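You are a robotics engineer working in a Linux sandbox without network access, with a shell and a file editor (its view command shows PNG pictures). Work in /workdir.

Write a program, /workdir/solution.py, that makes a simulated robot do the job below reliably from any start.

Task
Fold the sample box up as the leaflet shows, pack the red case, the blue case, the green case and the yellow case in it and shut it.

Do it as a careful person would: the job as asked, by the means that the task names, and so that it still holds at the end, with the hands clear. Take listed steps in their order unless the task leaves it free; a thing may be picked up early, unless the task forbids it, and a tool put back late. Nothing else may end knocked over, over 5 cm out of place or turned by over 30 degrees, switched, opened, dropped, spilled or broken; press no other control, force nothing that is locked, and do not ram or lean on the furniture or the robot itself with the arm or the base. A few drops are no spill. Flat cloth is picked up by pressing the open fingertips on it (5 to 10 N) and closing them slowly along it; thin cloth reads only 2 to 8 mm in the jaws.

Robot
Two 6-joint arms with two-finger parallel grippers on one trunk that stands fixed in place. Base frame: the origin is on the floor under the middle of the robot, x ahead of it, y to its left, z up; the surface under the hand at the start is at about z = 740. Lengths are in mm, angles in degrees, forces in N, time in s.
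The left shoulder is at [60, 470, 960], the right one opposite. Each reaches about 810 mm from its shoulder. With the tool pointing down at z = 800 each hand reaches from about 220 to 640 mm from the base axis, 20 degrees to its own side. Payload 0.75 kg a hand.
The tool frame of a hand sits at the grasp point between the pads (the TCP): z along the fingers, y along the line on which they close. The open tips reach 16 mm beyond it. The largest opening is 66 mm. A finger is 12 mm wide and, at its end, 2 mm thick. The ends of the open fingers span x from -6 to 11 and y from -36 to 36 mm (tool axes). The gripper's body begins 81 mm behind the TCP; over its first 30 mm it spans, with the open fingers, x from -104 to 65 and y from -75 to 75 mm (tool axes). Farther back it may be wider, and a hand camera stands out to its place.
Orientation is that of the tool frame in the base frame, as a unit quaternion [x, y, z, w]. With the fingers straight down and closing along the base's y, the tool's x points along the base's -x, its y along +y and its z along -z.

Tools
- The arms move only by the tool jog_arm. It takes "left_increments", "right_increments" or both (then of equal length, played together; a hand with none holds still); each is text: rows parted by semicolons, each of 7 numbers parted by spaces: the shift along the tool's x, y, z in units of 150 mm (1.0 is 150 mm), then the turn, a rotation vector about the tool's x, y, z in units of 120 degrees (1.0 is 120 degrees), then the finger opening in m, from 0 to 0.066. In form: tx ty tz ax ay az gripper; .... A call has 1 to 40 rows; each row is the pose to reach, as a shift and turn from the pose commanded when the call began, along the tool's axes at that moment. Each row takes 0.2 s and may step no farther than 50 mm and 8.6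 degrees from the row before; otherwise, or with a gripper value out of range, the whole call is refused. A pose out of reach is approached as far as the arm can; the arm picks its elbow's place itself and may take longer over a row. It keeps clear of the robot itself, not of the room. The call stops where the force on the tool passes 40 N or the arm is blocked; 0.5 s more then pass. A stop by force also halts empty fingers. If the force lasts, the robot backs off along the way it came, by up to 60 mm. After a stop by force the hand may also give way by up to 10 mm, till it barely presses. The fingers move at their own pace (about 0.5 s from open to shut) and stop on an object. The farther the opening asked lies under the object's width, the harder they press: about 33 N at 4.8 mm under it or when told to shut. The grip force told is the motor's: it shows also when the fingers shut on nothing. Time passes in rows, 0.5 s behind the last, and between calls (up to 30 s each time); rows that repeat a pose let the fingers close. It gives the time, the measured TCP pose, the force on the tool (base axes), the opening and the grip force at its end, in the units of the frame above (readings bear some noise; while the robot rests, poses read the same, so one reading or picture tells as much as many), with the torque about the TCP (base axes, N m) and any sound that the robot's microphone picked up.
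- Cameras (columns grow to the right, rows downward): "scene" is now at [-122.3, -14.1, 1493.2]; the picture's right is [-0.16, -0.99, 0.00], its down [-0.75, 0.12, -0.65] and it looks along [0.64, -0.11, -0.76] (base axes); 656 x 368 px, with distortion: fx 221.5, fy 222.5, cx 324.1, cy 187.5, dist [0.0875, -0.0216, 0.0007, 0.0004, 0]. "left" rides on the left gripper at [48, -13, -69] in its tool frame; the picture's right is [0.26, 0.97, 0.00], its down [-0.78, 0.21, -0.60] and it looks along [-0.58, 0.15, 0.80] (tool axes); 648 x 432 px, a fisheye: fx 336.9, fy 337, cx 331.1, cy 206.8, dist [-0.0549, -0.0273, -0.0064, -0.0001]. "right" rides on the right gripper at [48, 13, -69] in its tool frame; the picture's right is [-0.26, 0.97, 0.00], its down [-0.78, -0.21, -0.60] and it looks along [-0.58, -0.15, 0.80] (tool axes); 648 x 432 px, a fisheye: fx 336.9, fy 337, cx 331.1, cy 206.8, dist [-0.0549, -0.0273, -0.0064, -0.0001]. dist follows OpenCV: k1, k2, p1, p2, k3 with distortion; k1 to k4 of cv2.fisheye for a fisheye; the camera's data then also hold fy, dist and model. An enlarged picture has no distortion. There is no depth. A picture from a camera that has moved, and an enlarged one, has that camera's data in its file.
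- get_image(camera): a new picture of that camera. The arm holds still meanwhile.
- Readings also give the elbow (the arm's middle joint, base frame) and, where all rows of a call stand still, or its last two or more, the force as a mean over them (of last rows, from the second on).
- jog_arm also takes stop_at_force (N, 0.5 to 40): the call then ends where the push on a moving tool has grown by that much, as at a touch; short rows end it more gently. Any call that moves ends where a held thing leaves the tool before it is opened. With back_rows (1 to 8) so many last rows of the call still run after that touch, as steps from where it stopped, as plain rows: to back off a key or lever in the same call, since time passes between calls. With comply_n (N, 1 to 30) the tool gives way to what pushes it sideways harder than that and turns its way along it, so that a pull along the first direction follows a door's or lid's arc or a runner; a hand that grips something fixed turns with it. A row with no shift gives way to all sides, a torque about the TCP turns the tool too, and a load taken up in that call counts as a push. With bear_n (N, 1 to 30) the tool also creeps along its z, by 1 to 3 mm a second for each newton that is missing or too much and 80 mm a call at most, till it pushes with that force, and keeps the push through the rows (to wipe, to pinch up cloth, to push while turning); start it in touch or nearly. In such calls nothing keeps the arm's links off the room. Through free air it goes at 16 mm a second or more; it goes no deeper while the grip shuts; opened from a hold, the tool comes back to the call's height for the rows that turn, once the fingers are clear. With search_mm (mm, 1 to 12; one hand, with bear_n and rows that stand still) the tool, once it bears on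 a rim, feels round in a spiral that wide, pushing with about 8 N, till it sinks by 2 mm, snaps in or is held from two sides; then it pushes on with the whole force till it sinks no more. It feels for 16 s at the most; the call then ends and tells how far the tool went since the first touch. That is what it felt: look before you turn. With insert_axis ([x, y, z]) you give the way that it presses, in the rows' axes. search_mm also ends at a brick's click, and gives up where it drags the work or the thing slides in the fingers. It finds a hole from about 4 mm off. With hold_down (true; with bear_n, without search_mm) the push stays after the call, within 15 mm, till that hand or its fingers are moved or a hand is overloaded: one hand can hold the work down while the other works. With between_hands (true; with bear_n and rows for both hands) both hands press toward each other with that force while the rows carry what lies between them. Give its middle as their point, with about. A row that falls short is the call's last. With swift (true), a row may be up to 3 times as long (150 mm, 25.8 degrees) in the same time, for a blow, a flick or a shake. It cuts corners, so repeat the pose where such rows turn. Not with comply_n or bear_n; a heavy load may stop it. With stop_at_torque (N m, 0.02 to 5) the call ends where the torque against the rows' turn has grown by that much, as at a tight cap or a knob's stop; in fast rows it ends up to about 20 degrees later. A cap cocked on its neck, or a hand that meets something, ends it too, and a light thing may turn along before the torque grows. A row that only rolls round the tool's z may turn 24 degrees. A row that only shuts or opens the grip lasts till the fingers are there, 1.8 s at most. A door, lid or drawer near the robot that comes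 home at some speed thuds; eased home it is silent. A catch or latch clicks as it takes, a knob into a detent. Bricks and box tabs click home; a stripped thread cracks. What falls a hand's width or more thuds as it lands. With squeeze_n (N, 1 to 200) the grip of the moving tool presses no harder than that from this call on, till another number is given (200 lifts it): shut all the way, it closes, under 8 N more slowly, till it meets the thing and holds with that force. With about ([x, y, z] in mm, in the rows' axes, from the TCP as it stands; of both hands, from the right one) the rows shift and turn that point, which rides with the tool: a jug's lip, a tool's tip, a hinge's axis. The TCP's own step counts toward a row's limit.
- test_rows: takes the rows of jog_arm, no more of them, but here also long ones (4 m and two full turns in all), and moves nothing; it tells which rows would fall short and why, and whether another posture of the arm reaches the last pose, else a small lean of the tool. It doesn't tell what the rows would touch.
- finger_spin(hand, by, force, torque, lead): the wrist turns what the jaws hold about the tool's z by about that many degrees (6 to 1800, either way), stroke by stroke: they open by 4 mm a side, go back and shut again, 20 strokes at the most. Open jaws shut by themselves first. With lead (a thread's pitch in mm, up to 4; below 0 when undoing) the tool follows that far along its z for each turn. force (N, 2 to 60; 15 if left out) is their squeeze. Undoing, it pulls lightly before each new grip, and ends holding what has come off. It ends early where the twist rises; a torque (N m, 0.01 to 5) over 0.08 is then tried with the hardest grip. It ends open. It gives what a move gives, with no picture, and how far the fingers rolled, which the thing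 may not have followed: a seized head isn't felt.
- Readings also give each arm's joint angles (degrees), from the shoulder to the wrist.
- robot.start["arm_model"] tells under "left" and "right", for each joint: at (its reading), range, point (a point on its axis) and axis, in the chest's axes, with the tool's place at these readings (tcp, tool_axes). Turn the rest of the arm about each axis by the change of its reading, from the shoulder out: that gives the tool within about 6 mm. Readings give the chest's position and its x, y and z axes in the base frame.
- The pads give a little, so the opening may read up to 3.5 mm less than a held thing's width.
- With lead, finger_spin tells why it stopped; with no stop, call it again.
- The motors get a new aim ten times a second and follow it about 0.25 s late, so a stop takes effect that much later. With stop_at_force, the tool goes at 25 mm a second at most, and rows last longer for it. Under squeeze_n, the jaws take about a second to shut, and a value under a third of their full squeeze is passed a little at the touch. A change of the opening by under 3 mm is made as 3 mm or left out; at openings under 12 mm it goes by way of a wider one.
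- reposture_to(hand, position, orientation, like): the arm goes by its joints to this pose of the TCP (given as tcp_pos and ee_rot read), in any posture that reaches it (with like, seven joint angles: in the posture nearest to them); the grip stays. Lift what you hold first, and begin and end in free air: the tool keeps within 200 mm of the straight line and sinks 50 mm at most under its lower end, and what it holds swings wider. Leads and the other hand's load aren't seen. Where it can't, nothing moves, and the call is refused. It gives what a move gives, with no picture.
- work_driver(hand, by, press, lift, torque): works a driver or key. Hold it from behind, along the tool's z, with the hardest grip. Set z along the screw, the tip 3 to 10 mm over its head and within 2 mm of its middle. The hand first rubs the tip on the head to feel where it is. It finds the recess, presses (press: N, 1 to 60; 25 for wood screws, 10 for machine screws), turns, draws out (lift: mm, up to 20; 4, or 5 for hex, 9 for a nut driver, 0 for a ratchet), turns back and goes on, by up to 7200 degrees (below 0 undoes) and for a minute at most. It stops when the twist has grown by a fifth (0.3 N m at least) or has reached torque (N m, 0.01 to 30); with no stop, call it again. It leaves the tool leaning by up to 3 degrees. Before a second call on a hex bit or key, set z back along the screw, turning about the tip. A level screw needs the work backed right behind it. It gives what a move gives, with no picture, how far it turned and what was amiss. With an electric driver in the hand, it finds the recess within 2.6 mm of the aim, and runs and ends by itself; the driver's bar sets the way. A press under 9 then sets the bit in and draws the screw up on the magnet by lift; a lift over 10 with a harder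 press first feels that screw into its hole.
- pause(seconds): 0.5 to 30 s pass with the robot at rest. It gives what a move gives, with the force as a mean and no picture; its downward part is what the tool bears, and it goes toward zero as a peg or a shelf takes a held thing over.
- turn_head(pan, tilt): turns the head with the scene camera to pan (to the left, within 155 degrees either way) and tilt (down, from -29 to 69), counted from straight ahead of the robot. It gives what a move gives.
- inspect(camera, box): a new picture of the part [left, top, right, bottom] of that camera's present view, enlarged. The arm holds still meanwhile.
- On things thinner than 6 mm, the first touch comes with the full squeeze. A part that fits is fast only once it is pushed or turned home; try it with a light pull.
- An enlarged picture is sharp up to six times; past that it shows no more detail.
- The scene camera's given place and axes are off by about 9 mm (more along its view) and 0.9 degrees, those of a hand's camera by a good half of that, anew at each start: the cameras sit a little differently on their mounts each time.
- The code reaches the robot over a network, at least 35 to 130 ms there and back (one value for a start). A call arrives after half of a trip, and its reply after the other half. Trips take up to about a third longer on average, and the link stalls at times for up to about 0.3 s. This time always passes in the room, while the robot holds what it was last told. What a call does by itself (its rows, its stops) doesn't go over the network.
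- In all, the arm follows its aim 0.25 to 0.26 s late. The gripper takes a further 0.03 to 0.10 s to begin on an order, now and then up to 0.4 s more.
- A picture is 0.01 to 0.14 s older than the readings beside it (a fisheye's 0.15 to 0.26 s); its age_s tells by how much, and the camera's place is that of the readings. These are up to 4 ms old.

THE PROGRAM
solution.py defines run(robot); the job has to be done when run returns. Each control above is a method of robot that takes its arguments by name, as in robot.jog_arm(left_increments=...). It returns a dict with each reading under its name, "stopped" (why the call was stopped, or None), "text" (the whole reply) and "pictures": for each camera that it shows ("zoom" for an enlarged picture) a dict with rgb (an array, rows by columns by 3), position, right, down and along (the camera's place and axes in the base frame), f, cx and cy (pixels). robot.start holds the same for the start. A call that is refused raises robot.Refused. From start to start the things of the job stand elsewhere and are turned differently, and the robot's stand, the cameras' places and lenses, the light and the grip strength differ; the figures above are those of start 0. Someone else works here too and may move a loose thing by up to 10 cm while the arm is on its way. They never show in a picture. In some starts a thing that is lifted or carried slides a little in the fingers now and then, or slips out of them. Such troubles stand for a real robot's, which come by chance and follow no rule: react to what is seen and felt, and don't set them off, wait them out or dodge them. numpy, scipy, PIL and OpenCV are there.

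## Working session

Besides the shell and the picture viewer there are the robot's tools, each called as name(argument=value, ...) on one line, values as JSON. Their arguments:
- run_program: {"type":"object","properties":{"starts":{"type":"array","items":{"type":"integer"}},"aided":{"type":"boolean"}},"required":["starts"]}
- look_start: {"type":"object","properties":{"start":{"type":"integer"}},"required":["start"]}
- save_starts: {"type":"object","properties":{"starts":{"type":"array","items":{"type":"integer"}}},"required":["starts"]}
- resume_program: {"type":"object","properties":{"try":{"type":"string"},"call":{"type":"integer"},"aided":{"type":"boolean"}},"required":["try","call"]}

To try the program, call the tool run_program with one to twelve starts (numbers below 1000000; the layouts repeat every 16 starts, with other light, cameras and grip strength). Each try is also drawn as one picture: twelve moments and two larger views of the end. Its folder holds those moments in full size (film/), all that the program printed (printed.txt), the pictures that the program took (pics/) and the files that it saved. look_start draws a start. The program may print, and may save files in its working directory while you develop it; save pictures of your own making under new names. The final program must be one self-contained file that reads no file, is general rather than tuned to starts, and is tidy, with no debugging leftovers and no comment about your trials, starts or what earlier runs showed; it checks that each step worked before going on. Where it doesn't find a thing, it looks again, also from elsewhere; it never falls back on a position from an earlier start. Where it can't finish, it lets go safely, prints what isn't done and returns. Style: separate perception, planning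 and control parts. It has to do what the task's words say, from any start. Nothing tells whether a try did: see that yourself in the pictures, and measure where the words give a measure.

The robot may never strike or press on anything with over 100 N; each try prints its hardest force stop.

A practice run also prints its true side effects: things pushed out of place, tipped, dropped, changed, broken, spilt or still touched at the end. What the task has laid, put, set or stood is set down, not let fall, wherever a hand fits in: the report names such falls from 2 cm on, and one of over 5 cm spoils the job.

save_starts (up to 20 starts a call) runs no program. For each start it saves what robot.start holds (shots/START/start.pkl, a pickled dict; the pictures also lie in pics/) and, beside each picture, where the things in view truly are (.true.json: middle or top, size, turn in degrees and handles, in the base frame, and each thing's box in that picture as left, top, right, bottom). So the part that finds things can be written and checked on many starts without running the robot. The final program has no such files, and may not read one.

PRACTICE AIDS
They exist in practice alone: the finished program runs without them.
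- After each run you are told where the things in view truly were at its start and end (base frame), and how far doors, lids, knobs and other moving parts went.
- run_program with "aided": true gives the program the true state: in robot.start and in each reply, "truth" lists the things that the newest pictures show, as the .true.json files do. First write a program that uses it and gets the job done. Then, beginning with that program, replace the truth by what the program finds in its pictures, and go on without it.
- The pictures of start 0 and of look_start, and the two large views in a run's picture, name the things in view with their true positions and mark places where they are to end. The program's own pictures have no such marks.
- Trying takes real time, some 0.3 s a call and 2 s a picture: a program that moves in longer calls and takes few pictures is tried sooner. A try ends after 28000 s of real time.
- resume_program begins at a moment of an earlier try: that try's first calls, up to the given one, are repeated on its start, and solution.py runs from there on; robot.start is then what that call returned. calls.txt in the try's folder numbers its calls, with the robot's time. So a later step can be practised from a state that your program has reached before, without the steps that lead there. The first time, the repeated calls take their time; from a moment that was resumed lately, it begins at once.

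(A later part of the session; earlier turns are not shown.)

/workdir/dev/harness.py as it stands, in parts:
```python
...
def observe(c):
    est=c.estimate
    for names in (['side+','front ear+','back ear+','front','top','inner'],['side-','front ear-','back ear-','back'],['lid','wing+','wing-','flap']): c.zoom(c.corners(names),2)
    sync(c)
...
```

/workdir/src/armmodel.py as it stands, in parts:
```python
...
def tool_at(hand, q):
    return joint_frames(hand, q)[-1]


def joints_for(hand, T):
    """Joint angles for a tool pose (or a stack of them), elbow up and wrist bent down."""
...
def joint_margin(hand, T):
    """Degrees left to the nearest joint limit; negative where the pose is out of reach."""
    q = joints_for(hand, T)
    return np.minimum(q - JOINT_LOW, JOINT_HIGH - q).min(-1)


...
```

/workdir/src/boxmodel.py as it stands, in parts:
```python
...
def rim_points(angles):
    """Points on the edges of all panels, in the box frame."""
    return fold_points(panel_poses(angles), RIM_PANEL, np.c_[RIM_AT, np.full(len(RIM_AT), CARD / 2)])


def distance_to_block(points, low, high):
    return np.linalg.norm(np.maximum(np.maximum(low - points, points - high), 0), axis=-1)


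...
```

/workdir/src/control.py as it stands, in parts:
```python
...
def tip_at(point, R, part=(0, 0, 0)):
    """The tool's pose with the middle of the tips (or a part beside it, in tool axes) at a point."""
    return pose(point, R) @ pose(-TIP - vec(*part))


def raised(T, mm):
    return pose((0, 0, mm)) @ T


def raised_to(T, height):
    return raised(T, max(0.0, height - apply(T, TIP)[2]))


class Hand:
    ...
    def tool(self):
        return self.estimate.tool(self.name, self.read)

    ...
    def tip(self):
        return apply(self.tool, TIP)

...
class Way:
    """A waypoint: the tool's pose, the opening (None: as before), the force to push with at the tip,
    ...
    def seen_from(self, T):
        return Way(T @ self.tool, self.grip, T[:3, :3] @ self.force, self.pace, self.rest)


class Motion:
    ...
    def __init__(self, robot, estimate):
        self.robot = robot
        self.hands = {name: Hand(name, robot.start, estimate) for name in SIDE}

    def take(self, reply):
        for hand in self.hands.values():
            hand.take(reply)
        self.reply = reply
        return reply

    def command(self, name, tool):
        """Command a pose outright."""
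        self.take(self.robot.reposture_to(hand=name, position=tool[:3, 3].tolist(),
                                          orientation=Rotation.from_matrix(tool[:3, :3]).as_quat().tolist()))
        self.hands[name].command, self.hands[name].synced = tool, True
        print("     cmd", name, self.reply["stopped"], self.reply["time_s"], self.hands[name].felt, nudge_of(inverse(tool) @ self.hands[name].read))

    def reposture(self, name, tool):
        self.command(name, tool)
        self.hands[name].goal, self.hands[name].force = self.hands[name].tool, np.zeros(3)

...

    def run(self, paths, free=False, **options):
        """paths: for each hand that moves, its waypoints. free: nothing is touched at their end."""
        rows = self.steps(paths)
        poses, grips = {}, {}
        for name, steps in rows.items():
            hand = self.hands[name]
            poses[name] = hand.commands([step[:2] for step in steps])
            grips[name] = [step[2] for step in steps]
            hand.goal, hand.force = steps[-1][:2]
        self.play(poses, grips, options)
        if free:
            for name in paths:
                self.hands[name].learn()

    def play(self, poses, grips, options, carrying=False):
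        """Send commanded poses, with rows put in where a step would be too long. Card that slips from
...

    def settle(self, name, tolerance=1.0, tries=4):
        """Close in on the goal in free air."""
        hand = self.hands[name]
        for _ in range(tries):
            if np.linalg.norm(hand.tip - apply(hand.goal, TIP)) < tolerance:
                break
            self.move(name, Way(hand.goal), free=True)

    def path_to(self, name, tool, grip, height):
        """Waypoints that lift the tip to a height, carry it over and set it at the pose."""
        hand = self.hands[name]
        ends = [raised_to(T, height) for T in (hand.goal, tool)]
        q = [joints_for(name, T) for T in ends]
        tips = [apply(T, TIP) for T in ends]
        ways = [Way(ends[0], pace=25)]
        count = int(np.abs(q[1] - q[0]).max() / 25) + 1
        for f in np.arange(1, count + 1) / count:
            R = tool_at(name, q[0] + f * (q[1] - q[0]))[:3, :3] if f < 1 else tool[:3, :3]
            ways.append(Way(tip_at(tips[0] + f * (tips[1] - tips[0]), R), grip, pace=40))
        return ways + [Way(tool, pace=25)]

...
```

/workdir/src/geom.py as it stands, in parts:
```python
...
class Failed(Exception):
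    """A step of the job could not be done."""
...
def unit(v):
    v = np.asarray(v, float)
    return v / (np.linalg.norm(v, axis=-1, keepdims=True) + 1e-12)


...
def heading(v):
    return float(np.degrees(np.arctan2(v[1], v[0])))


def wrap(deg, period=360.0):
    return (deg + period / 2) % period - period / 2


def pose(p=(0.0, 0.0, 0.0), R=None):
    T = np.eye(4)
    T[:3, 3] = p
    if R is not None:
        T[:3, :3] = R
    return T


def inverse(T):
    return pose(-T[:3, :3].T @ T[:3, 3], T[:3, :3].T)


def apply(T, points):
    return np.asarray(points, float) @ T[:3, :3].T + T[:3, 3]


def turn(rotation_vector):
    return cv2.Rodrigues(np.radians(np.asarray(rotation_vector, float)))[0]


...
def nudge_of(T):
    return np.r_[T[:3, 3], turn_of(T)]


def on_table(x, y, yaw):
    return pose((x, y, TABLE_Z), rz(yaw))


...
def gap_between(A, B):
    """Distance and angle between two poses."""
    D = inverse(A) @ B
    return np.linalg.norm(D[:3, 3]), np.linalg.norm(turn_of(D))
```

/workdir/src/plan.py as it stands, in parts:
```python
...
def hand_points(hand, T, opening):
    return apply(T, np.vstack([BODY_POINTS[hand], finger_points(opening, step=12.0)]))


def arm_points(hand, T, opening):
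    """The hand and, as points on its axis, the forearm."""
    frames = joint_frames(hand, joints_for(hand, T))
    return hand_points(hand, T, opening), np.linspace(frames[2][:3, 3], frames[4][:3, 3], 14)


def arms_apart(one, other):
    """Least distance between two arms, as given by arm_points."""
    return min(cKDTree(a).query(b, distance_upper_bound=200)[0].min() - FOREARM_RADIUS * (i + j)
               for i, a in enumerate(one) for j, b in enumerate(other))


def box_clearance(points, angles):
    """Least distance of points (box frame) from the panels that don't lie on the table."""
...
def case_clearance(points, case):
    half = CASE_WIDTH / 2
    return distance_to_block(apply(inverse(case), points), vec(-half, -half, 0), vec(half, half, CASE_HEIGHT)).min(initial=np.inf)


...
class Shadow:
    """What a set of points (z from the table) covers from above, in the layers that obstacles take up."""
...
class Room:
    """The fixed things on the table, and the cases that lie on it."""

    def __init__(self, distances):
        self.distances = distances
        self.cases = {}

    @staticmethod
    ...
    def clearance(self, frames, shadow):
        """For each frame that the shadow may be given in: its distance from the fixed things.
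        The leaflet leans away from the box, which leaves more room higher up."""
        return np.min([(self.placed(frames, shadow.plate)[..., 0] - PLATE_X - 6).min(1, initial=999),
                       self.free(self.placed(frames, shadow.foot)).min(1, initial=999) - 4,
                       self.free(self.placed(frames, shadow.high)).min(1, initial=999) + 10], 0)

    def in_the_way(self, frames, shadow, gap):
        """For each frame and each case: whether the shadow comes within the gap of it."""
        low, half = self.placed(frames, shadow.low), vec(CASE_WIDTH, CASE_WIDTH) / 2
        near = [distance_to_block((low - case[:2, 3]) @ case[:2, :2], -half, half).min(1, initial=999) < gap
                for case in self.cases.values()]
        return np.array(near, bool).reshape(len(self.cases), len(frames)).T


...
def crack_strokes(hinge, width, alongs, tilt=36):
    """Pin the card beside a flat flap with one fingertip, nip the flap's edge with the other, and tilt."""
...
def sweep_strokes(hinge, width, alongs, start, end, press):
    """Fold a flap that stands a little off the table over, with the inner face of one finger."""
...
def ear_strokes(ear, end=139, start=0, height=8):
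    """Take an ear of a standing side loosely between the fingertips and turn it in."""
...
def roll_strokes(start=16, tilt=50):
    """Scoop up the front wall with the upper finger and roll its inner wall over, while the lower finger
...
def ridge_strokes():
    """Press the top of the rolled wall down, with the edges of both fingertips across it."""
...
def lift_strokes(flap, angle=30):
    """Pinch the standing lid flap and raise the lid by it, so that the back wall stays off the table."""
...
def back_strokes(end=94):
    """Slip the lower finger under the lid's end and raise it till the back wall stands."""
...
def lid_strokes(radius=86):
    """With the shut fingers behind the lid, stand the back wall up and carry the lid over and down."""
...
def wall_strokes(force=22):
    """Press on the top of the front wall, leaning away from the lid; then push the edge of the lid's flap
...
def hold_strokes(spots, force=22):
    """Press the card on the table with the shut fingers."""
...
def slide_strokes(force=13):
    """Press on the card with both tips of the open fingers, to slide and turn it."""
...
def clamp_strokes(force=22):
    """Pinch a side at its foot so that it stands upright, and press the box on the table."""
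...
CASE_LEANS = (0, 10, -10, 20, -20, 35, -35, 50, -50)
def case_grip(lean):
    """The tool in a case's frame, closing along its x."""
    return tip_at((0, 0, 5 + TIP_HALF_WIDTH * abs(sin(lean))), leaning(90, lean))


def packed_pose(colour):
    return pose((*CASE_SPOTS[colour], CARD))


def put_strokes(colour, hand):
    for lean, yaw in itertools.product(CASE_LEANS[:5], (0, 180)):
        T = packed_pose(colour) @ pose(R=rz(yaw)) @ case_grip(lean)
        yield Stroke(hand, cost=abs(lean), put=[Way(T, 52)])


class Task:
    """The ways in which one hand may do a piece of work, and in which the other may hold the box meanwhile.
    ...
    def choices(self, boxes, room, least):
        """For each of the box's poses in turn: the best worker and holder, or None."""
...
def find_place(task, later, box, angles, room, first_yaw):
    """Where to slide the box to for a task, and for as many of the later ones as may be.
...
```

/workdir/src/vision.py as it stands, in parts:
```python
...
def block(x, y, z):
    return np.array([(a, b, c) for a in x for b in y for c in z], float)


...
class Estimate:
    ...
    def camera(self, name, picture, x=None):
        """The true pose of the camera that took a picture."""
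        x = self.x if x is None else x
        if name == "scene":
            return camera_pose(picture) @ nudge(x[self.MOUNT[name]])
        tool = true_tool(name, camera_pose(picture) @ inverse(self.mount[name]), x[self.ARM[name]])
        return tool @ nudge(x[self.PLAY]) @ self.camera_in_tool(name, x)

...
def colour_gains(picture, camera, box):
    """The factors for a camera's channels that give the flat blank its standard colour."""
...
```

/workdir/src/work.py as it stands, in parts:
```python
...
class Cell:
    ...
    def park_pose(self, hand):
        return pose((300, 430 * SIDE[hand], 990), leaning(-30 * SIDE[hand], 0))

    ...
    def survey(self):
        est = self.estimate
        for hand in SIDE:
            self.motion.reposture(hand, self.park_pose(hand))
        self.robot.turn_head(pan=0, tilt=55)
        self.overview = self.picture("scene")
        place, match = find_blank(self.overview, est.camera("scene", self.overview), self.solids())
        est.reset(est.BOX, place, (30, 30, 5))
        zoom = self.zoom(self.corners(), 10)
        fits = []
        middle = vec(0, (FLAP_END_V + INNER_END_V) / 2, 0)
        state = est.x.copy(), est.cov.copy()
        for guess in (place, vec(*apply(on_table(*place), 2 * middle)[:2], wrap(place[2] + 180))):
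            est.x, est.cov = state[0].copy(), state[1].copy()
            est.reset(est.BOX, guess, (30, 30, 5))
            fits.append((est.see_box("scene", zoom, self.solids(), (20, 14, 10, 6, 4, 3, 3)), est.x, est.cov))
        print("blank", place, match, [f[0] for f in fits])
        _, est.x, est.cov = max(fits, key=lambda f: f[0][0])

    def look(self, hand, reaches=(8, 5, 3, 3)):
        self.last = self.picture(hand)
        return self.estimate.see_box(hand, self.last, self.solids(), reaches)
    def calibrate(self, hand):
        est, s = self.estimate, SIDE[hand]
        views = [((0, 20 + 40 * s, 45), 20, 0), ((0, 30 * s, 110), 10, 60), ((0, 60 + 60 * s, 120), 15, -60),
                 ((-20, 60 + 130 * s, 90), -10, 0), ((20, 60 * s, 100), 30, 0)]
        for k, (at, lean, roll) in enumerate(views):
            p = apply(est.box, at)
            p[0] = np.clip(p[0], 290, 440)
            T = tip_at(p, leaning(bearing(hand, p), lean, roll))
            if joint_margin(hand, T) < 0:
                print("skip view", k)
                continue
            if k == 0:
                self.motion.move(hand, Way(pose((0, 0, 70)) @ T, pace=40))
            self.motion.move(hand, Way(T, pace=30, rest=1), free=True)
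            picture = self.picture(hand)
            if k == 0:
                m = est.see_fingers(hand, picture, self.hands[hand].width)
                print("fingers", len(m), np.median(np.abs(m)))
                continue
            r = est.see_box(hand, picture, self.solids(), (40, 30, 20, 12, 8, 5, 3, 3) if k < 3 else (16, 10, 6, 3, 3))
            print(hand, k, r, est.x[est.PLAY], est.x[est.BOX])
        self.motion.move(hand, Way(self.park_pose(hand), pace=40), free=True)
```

```bash
cd /workdir; cat >> src/plan.py <<'EOF'


def sweep_between(hand, a, b):
    """Poses from a to b with the tip on a straight line, turned as the joints would turn."""
    q, tips = [joints_for(hand, T) for T in (a, b)], [apply(T, TIP) for T in (a, b)]
    count = int(max(np.abs(q[1] - q[0]).max() / 20, np.linalg.norm(tips[1] - tips[0]) / 45)) + 1
    return [tip_at(tips[0] + f * (tips[1] - tips[0]), tool_at(hand, q[0] + f * (q[1] - q[0]))[:3, :3])
            for f in np.arange(1, count) / count] + [b]


def find_route(hand, start, goal, height, room_at):
    """Poses that lift a hand, carry it over and lower it. room_at(pose) is below 0 where it would be too near to something."""
    best = (-np.inf,)
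    for top in TABLE_Z + height + np.array([0, 60, 120]):
        a, b = raised_to(start, top), raised_to(goal, top)
        enough = min(0, room_at(a) - 3, room_at(b) - 3) if top == TABLE_Z + height else 0
        detours = [[pose(rz(azimuth) @ (130, 0, 0)) @ end] for azimuth in range(0, 360, 45) for end in (b, a)]
        for detour in [[]] + detours:
            corners = [a, *detour, b]
            poses = [a] + [T for pair in zip(corners, corners[1:]) for T in sweep_between(hand, *pair)]
            least = 0.0
            for T in poses:
                least = min(least, room_at(T), 20 * joint_margin(hand, T))
                if least < min(best[0], -8):
                    break
            if least >= max(enough, -8):
                return poses + [goal]
            if least > best[0]:
                best = (least, poses + [goal])
    return best[1]


def find_case_move(case, targets, room_at):
    """The hand and the grip (the tool in the case's frame) that take a case to the first of the targets that
    any grip serves. room_at(hand, pose, opening) is below 0 where a hand would be too near to something."""
    def usable(hand, T):
        return all(joint_margin(hand, P) > 4 and room_at(hand, P, 58) > 0 for P in (T, raised(T, 65), T @ pose((0, 0, -60))))

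    picks = [(hand, quarter, lean) for lean in CASE_LEANS for hand in SIDE for quarter in (0, 90, 180, 270)
             if usable(hand, case @ pose(R=rz(quarter)) @ case_grip(lean))]
    for target in targets:
        moves = []
        for (hand, quarter, lean), half in itertools.product(picks, (0, 180)):
            pick, put = (T @ case_grip(lean) for T in (case @ pose(R=rz(quarter)), target @ pose(R=rz(half))))
            if joint_margin(hand, put) > 4:
                swing = np.abs(joints_for(hand, put) - joints_for(hand, pick)).max()
                margin = min(joint_margin(hand, pick), joint_margin(hand, put), 12)
                moves.append((abs(lean) + swing / 15 - margin, len(moves), hand, pick, put))
        for _, _, hand, pick, put in sorted(moves):
            if room_at(hand, put, 50) > 0 and joint_margin(hand, raised(put, 65)) > 4:
                return hand, pick, put
    return None


def spare_places(colour, boxes, angles, room):
    """Poses at which a case lies handy and out of the way of the box at these poses, the best first."""
    xy = np.array(list(itertools.product(np.arange(300, 520, 20.0), np.arange(-500, 501, 20.0))))
    rim = cKDTree(np.vstack([apply(box, rim_points(angles))[:, :2] for box in boxes]))
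    from_box = rim.query(xy)[0]
    free = (from_box > 60) & (room.free(xy) > 80)
    for box in boxes:
        free &= distance_to_block((xy - box[:2, 3]) @ box[:2, :2], vec(-140, INNER_END_V), vec(140, FLAP_END_V)) > 0
    for other, case in room.cases.items():
        free &= (np.linalg.norm(xy - case[:2, 3], axis=1) > 90) | (other == colour)
    here = room.cases[colour][:2, 3]
    cost = 0.2 * np.linalg.norm(xy - here, axis=1) - np.minimum(from_box, 130) + 0.3 * np.abs(xy[:, 0] - 380)
    return [on_table(*xy[k], yaw) for k in np.argsort(cost) if free[k] for yaw in (0, 90)][:80]


class Flap:
    """A flap that is folded up from the table: its width, the places along it to work at, the angle to
    sweep it to and the force to press it with, the least angle to rest at, and where to hold the card."""

    def __init__(self, width, alongs, end, press, enough, spots):
        self.width, self.alongs, self.end, self.press, self.enough, self.spots = width, alongs, end, press, enough, spots


ON_FLOOR = [(0, 45), (0, -45), (0, 100), (0, -100)]
ON_LID = [(0, 190), (0, 150), (0, 230), (40, 150), (-40, 150), (0, 100)]
FLAPS = {**{"side" + tag: Flap(WALL_H, (-55, 0, 55), 139, 10, 72, ON_FLOOR) for tag in "+-"},
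         **{"wing" + tag: Flap(37.5, (205, 185, 225), 150, 15, 93, ON_LID) for tag in "+-"},
         "flap": Flap(36, (0, -45, 45), 112, 7, 58, ON_LID)}


@functools.cache
def crack_task(hinge):
    if hinge == "top":
        return Task(crack_strokes(hinge, TOP_V - INNER_END_V, (0,)))
    return Task(crack_strokes(hinge, FLAPS[hinge].width, FLAPS[hinge].alongs))


def keeps_off(states, cases=()):
    """A test whether a stroke keeps off the box in these states, and off these cases in it."""
    return lambda stroke: (all(box_clearance(stroke.points, angles) > 10 for angles in states)
                           and all(case_clearance(stroke.points, case) > 2.5 for case in cases))


def sweep_task(hinge, angles):
    flap = FLAPS[hinge]
    return Task(sweep_strokes(hinge, flap.width, flap.alongs, max(angles[hinge], 14), flap.end, flap.press),
                hold_strokes(flap.spots), keeps_off([{**angles, hinge: 135}]))


def ear_task(ear, angles):
    """The back ears are turned farther, so that they rest square and let the back wall up."""
    end, height = (139, 8) if "front" in ear else (158, 26)
    return Task(ear_strokes(ear, end, angles[ear], height), hold_strokes([(0, 30), (0, -30), (0, 100), (0, -100)]),
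                keeps_off([angles, {**angles, ear: 90}, {**angles, ear: end}]))


@functools.cache
def roll_task():
    return Task(roll_strokes(), clamp_strokes())


@functools.cache
def lid_task():
    return Task(lid_strokes(), wall_strokes())
EOF
python - <<'EOF'
p='/workdir/src/control.py'; s=open(p).read()
i=s.index('    def path_to(')
s=s[:i].rstrip()+'\n'
s=s.replace('''    def run(self, paths, free=False, **options):
        """paths: for each hand that moves, its waypoints. free: nothing is touched at their end."""''','''    def run(self, paths, free=False, carrying=False, **options):
        """paths: for each hand that moves, its waypoints. free: nothing is touched at their end."""''')
s=s.replace("self.play(poses, grips, options)\n","self.play(poses, grips, options, carrying)\n")
s=s.replace('''        print("     cmd", name, self.reply["stopped"], self.reply["time_s"], self.hands[name].felt, nudge_of(inverse(tool) @ self.hands[name].read))
''','')
s=s.replace('''        self.reply = reply
        return reply
''','''        self.reply = reply
        self.clicks += (reply.get("heard") or "").count("click")
        return reply

    def pause(self, seconds):
        self.take(self.robot.pause(seconds=seconds))
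''')
s=s.replace('''for name in SIDE}

    def take''','''for name in SIDE}
        self.clicks = 0

    def take''')
open(p,'w').write(s)
p='/workdir/src/work.py'; s=open(p).read()
s=s.replace('''        _, est.x, est.cov = max(fits, key=lambda f: f[0][0])
''','''        _, est.x, est.cov = max(fits, key=lambda f: f[0][0])
        self.gains = {"scene": colour_gains(zoom, est.camera("scene", zoom), est.box)}
        self.first_yaw = est.x[est.BOX][2]
''')
s=s.replace('''            print(hand, k, r, est.x[est.PLAY], est.x[est.BOX])
''','''            print(hand, k, r, est.x[est.PLAY], est.x[est.BOX])
            if hand not in self.gains:
                self.gains[hand] = colour_gains(picture, est.camera(hand, picture), est.box)
''')
open(p,'w').write(s)
EOF
cat > src/skills.py <<'EOF'
from plan import *

# ======================================================================================
# Skills
# ======================================================================================


class Hands(Cell):
    """Moves of the hands that every step is made of."""

    def note(self, *a):
        pass

    def room_at(self, hand, tool, opening, gap=12, cases=()):
        """By how many mm a hand at this pose is farther from the box, the cases and the room than it has to be."""
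        points = hand_points(hand, tool, opening)
        return min(box_clearance(apply(inverse(self.estimate.box), points), self.estimate.angles) - gap,
                   self.room.clearance(np.eye(4)[None], Shadow(points - TABLE_Z * UP, lambda p: p[:, :2]))[0] - 4,
                   *(case_clearance(points, case) - 5 for case in cases))

    def travel(self, hand, tool, grip=None, height=110, **options):
        other = next(h for h in self.hands.values() if h.name != hand)
        others = arm_points(other.name, other.tool, other.width)
        opening = max(self.hands[hand].width, grip or 0)

        def room_at(T):
            return min(self.room_at(hand, T, opening), arms_apart(others, arm_points(hand, T, opening)) - 28)
        poses = find_route(hand, self.hands[hand].goal, tool, height, room_at)
        self.motion.move(hand, Way(poses[0], pace=25), *[Way(T, grip, pace=46) for T in poses[1:-1]],
                         Way(poses[-1], grip, pace=25), free=True, **options)

    def park(self, *hands):
        for hand in hands or sorted(SIDE, key=lambda h: -self.hands[h].tip[2]):
            if gap_between(self.hands[hand].goal, self.park_pose(hand))[0] > 1:
                self.travel(hand, self.park_pose(hand))

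    def retreat(self):
        """Let go and get both hands clear, wherever they were stopped."""
        for hand in self.hands.values():
            self.motion.reposture(hand.name, raised(hand.read, 8))
        for hand in self.hands.values():
            if hand.tip[2] < TABLE_Z + 110:
                opening = min(hand.width + 12, WIDE_OPEN)
                self.motion.move(hand.name, Way(hand.goal, opening, rest=3), Way(hand.goal @ pose((0, 0, -45)), pace=8))
        self.park()

    def approach(self, stroke):
        way = stroke.first.seen_from(self.estimate.box)
        self.travel(stroke.hand, way.tool, way.grip)

    def aim(self, stroke):
        """Look once more where the box is, and set the hand exactly at the stroke's start."""
        self.observe(hand=stroke.hand)
        self.motion.move(stroke.hand, stroke.first.seen_from(self.estimate.box), free=True)
        self.motion.settle(stroke.hand)

    def do(self, stroke, *runs, part=slice(None), **options):
        for run in runs:
            self.motion.move(stroke.hand, *[way.seen_from(self.estimate.box) for way in stroke.runs[run][part]], **options)
            self.note(stroke, run)


class Handling(Hands):
    """Moving the cases and the box."""

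    def packed(self):
        """The poses in the box frame of the cases that lie well within it."""
        poses = {colour: inverse(self.estimate.box) @ case for colour, case in self.room.cases.items()}
        half = CASE_WIDTH / 2
        corners = block((-half, half), (-half, half), (0,))
        return {colour: pose(CARD * UP) @ T for colour, T in poses.items()
                if not distance_to_block(apply(T, corners)[:, :2], vec(-74, -57), vec(74, 62)).any()}

    def carry(self, colour, targets):
        """Take a case to the first of the targets that a hand can take it to. False if there is none."""
        case = self.room.cases[colour]
        others = [T for name, T in self.room.cases.items() if name != colour]
        move = find_case_move(case, targets, lambda hand, T, opening: self.room_at(hand, T, opening, 4, others))
        if move is None:
            return False
        name, pick, put = move
        hand, back = self.hands[name], pose((0, 0, -60))
        self.travel(name, pick @ back, 62)
        seen = self.see_case(colour, name)
        if seen is not None and np.linalg.norm(seen[:2, 3] - case[:2, 3]) < 20:
            turned = wrap(heading(seen[:, 0]) - heading(case[:, 0]), 90)
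            pick = on_table(*seen[:2, 3], heading(case[:, 0]) + turned) @ inverse(case) @ pick
            self.motion.move(name, Way(pick @ pose((0, 0, -28))), free=True)
            self.motion.settle(name)
            self.motion.move(name, Way(pick, pace=8))
            self.motion.move(name, Way(pick, 0, rest=6), squeeze_n=200)
            print("   grip", colour, name, hand.width, hand.tip - apply(pick, TIP))
            if abs(hand.width - CASE_WIDTH + 1) < 4:
                self.travel(name, raised(put, 62), height=70, carrying=True)
                self.motion.move(name, Way(raised(put, 24), pace=12), free=True, carrying=True)
                self.motion.settle(name, carrying=True)
                self.motion.move(name, Way(put, force=(0, 0, -3), pace=5, rest=1), carrying=True)
                print("   put", hand.width, hand.tip - apply(put, TIP), hand.felt)
            self.motion.move(name, Way(hand.goal, min(hand.width + 12, WIDE_OPEN), rest=4), Way(raised(hand.goal, 25), pace=8))
        self.park()
        self.observe()
        return True

    def set_aside(self, colour, *boxes):
        """Put a case down within easy reach, out of the way of the box here and at these other poses."""
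        if not self.carry(colour, spare_places(colour, [self.estimate.box, *boxes], self.estimate.angles, self.room)):
            raise Failed(f"no hand reaches the {colour} case")

    def slide_box(self, target):
        """Press on the card and slide it."""
        est = self.estimate
        both = np.array([est.box, target])
        clear = keeps_off([est.angles], self.packed().values())
        strokes = [s for s in slide_strokes() if est.angles["back"] < 3 or s.first.tool[1, 3] < WALL_V - 30]
        margins = {s: s.margin(both, self.room).min() for s in strokes}
        ranked = sorted(strokes, key=lambda s: s.cost - 3 * min(margins[s], 25))
        stroke = next((s for s in ranked if margins[s] > 0 and clear(s)), None)
        if stroke is None:
            raise Failed("no hand can slide the box")
        hand, press = self.hands[stroke.hand], stroke.runs["press"][0]
        self.approach(stroke)
        self.aim(stroke)
        self.do(stroke, "press")
        held, goal = inverse(est.box) @ hand.tool, target @ press.tool
        lead = 4 * unit(goal[:3, 3] - hand.goal[:3, 3])
        for _ in range(3):
            self.motion.move(hand.name, Way(pose(lead) @ goal, force=press.force, pace=12))
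            short = ((target @ held)[:3, 3] - hand.tool[:3, 3]) * (1, 1, 0)
            if np.linalg.norm(short) < 4:
                break
            lead += short
        box = hand.tool @ inverse(held)
        here = pose((hand.tool[:3, 3] - goal[:3, 3]) * (1, 1, 0)) @ goal
        self.motion.move(hand.name, Way(here, force=(0, 0, -5)), Way(raised(here, 15), pace=5))
        middle = apply(held, TIP)
        yaw = heading(box[:, 0])
        est.x[est.BOX] = (*(hand.tip - rz(yaw) @ middle)[:2], yaw)
        print("   slid to", est.x[est.BOX], "for", target[:2, 3], heading(target[:, 0]))
        self.park()
        self.observe()

    def arrange(self, task, *later):
        """The worker and the holder for a task. If need be, cases are put out of the way, and the box is
        moved to where the hands reach it, for the later tasks too."""
        for _ in range(12):
            box = self.estimate.box
            chosen = next(task.choices(box[None], self.room, 4))
            if chosen:
                target = box
                hit = self.room.in_the_way(box[None], chosen[0].shadow, 10)[0]
                blockers = [colour for colour, near in zip(self.room.cases, hit) if near]
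            else:
                target, blockers = find_place(task, later, box, self.estimate.angles, self.room.without(self.packed()),
                                              self.first_yaw)
            blockers = [colour for colour in blockers if colour not in self.packed()]
            if blockers:
                self.set_aside(blockers[0], target)
            elif chosen:
                return chosen
            else:
                self.slide_box(target)
        raise Failed("the box would not go to where the hands reach it")


class Job(Handling):
    """The steps of the leaflet. Each is tried until the pictures show it done."""

    def until(self, what, done, step, tries, hinges=()):
        for _ in range(tries):
            if done():
                return
            try:
                step()
                self.park()
            except Stopped as stop:
                print("   STOP", stop)
                self.retreat()
            self.observe(*hinges)
        if not done():
            raise Failed(what)

    def angle(self, hinge):
        return self.estimate.angles[hinge]

    def crack(self, hinge, *later):
        """Start a flap that lies flat."""
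        stroke, _ = self.arrange(crack_task(hinge), *later)
        self.approach(stroke)
        self.aim(stroke)
        self.do(stroke, "press")
        self.do(stroke, "nip", "tilt", squeeze_n=7.5)
        self.do(stroke, "leave")

    def hold(self, holder):
        self.approach(holder)
        self.aim(holder)
        if "pinch" in holder.runs:
            self.do(holder, "reach")
            self.do(holder, "pinch", squeeze_n=15)
        self.do(holder, "press")

    def release(self, worker, holder):
        self.do(worker, "leave")
        self.park(worker.hand)
        self.do(holder, "leave")

    def fold(self, task, *later):
        """Fold a part beyond its place and keep it there a while, so that the crease sets."""
        worker, holder = self.arrange(task, *later)
        self.hold(holder)
        self.approach(worker)
        self.aim(worker)
        self.do(worker, *(run for run in ("fold", "press") if run in worker.runs))
        self.motion.pause(6)
        self.release(worker, holder)

    def fold_flap(self, hinge, *later):
        def step():
            if self.angle(hinge) < 11:
                self.crack(hinge, sweep_task(hinge, self.estimate.angles), *later)
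            else:
                self.fold(sweep_task(hinge, self.estimate.angles), *later)
        self.until(f"the {hinge} is not up", lambda: self.angle(hinge) > FLAPS[hinge].enough, step, 10, [hinge])

    def fold_ear(self, ear, *later):
        self.until(f"the {ear} is not in", lambda: self.angle(ear) > (70 if "front" in ear else 86),
                   lambda: self.fold(ear_task(ear, self.estimate.angles), *later), 4, [ear])

    def roll_front(self):
        worker, holder = self.arrange(roll_task())
        self.hold(holder)
        self.approach(worker)
        self.aim(worker)
        self.motion.clicks = 0
        self.do(worker, "fold", squeeze_n=200)
        for part in ((0, 2), (2, 4), (4, 6), (6, 7), (7, 9)):
            self.do(worker, "roll", part=slice(*part))
        self.do(worker, "swing")
        for squeeze in (6, 5, 7):
            if self.motion.clicks:
                break
            self.do(worker, "loosen")
            self.do(worker, "pinch", squeeze_n=squeeze)
            self.do(worker, "click")
        self.release(worker, holder)

    def press_ridge(self):
        stroke, _ = self.arrange(Task(ridge_strokes()))
        self.approach(stroke)
        self.aim(stroke)
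        self.do(stroke, "press", "leave")
        self.seated = self.motion.clicks > 0

    def fold_front(self):
        def rolled():
            return self.angle("front") > 80 and self.angle("top") + self.angle("inner") > 165

        def step():
            if rolled():
                self.press_ridge()
            elif self.angle("front") + self.angle("top") + self.angle("inner") < 11:
                self.crack("top", roll_task())
            else:
                self.roll_front()
        self.seated = False
        self.until("the front wall is not locked", lambda: rolled() and self.seated, step, 10, ["front", "top", "inner"])

    def pack(self, colour, *later):
        def step():
            if colour not in self.room.cases:
                raise Failed(f"the {colour} case is not to be seen")
            side = "left" if (inverse(self.estimate.box) @ self.room.cases[colour])[1, 3] > 0 else "right"
            self.arrange(Task(put_strokes(colour, side)), *later)
            if not self.carry(colour, [self.estimate.box @ packed_pose(colour)]):
                self.set_aside(colour)
        self.until(f"the {colour} case is not packed", lambda: colour in self.packed(), step, 7)

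    def raise_back(self):
        """Lift the lid by its flap so that a finger gets under it, and stand the back wall up with it."""
        angles = self.estimate.angles
        clear = keeps_off([{**angles, "back": back} for back in (60, 96)], self.packed().values())
        holders = list(hold_strokes([(0, -30), (0, -10)]))
        scoop = Task(back_strokes(), holders, clear)
        if angles["back"] < 3:
            worker, holder = self.arrange(Task(lift_strokes(angles["flap"], 40), holders, clear), scoop, lid_task())
            self.hold(holder)
            self.approach(worker)
            self.aim(worker)
            self.do(worker, "pinch", "lift", squeeze_n=200)
        else:
            worker, holder = self.arrange(scoop, lid_task())
            self.hold(holder)
            self.approach(worker)
            self.aim(worker)
            self.do(worker, "fold")
            self.motion.pause(5)
        self.release(worker, holder)

    def lower_lid(self, hand):
        """Bring the lid to where the edge of its flap is just above the front wall."""
        for _ in range(5):
            self.observe("back", "lid")
            short = 71 - (self.angle("back") + self.angle("lid") - 90)
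            print("   lid short", short)
            if abs(short) < 1.3:
                return
            self.motion.move(hand.name, Way(raised(hand.goal, -np.clip(1.3 * short, -6, 6)), force=hand.force, pace=2))

    def close_lid(self):
        worker, holder = self.arrange(lid_task())
        lid, pusher = self.hands[worker.hand], self.hands[holder.hand]
        self.hold(holder)
        self.approach(worker)
        self.aim(worker)
        self.do(worker, "fold")
        self.do(holder, "off")
        self.do(worker, "low")
        self.lower_lid(lid)
        self.do(holder, "brace")
        height = lid.tip[2]
        for k in range(8):
            self.motion.move(lid.name, Way(raised(lid.goal, -4), force=(0, 0, -3), pace=2))
            self.note(worker, "tuck")
            if height - lid.tip[2] > 12:
                break
            if k >= 3:
                self.motion.move(pusher.name, Way(raised(pusher.goal, 5), force=pusher.force, pace=2))
        self.do(holder, "leave")
        self.do(worker, "press")
        self.motion.pause(3)
        self.do(worker, "leave")

    def shut_lid(self):
        def shut():
            return self.angle("back") > 82 and self.angle("back") + self.angle("lid") > 176
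        self.until("the lid is not shut", shut, lambda: self.raise_back() if self.angle("back") < 25 else self.close_lid(),
                   7, ["back", "lid", "flap"])

    def steps(self):
        sides = [crack_task("side-"), crack_task("side+")]
        front = [crack_task("top"), roll_task()]
        lid = [crack_task("wing-"), crack_task("wing+"), crack_task("flap"), lid_task()]
        return ([("side+", lambda: self.fold_flap("side+", sides[0], *front)),
                 ("side-", lambda: self.fold_flap("side-", *front))]
                + [(ear, lambda ear=ear: self.fold_ear(ear, *front)) for ear in ("back ear+", "back ear-", "front ear+", "front ear-")]
                + [("front", self.fold_front)]
                + [(colour, lambda colour=colour: self.pack(colour, *lid)) for colour in CASE_SPOTS]
                + [(hinge, lambda k=k, hinge=hinge: self.fold_flap(hinge, *lid[k + 1:])) for k, hinge in enumerate(("wing-", "wing+", "flap"))]
                + [("lid", self.shut_lid)])
EOF
python - <<'EOF'
p='/workdir/src/plan.py'; s=open(p).read()
s=s.replace('''    def __init__(self, distances):
        self.distances = distances
        self.cases = {}
''','''    def __init__(self, distances, cases):
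        self.distances, self.cases = distances, cases

    def without(self, colours):
        return Room(self.distances, {colour: case for colour, case in self.cases.items() if colour not in colours})
''')
open(p,'w').write(s)
p='/workdir/src/control.py'; s=open(p).read()
s=s.replace("def settle(self, name, tolerance=1.0, tries=4):","def settle(self, name, tolerance=1.0, tries=4, **options):").replace("self.move(name, Way(hand.goal), free=True)","self.move(name, Way(hand.goal), free=True, **options)")
open(p,'w').write(s)
EOF
cd src && python -c "import skills"
```

```text
(no output)
```

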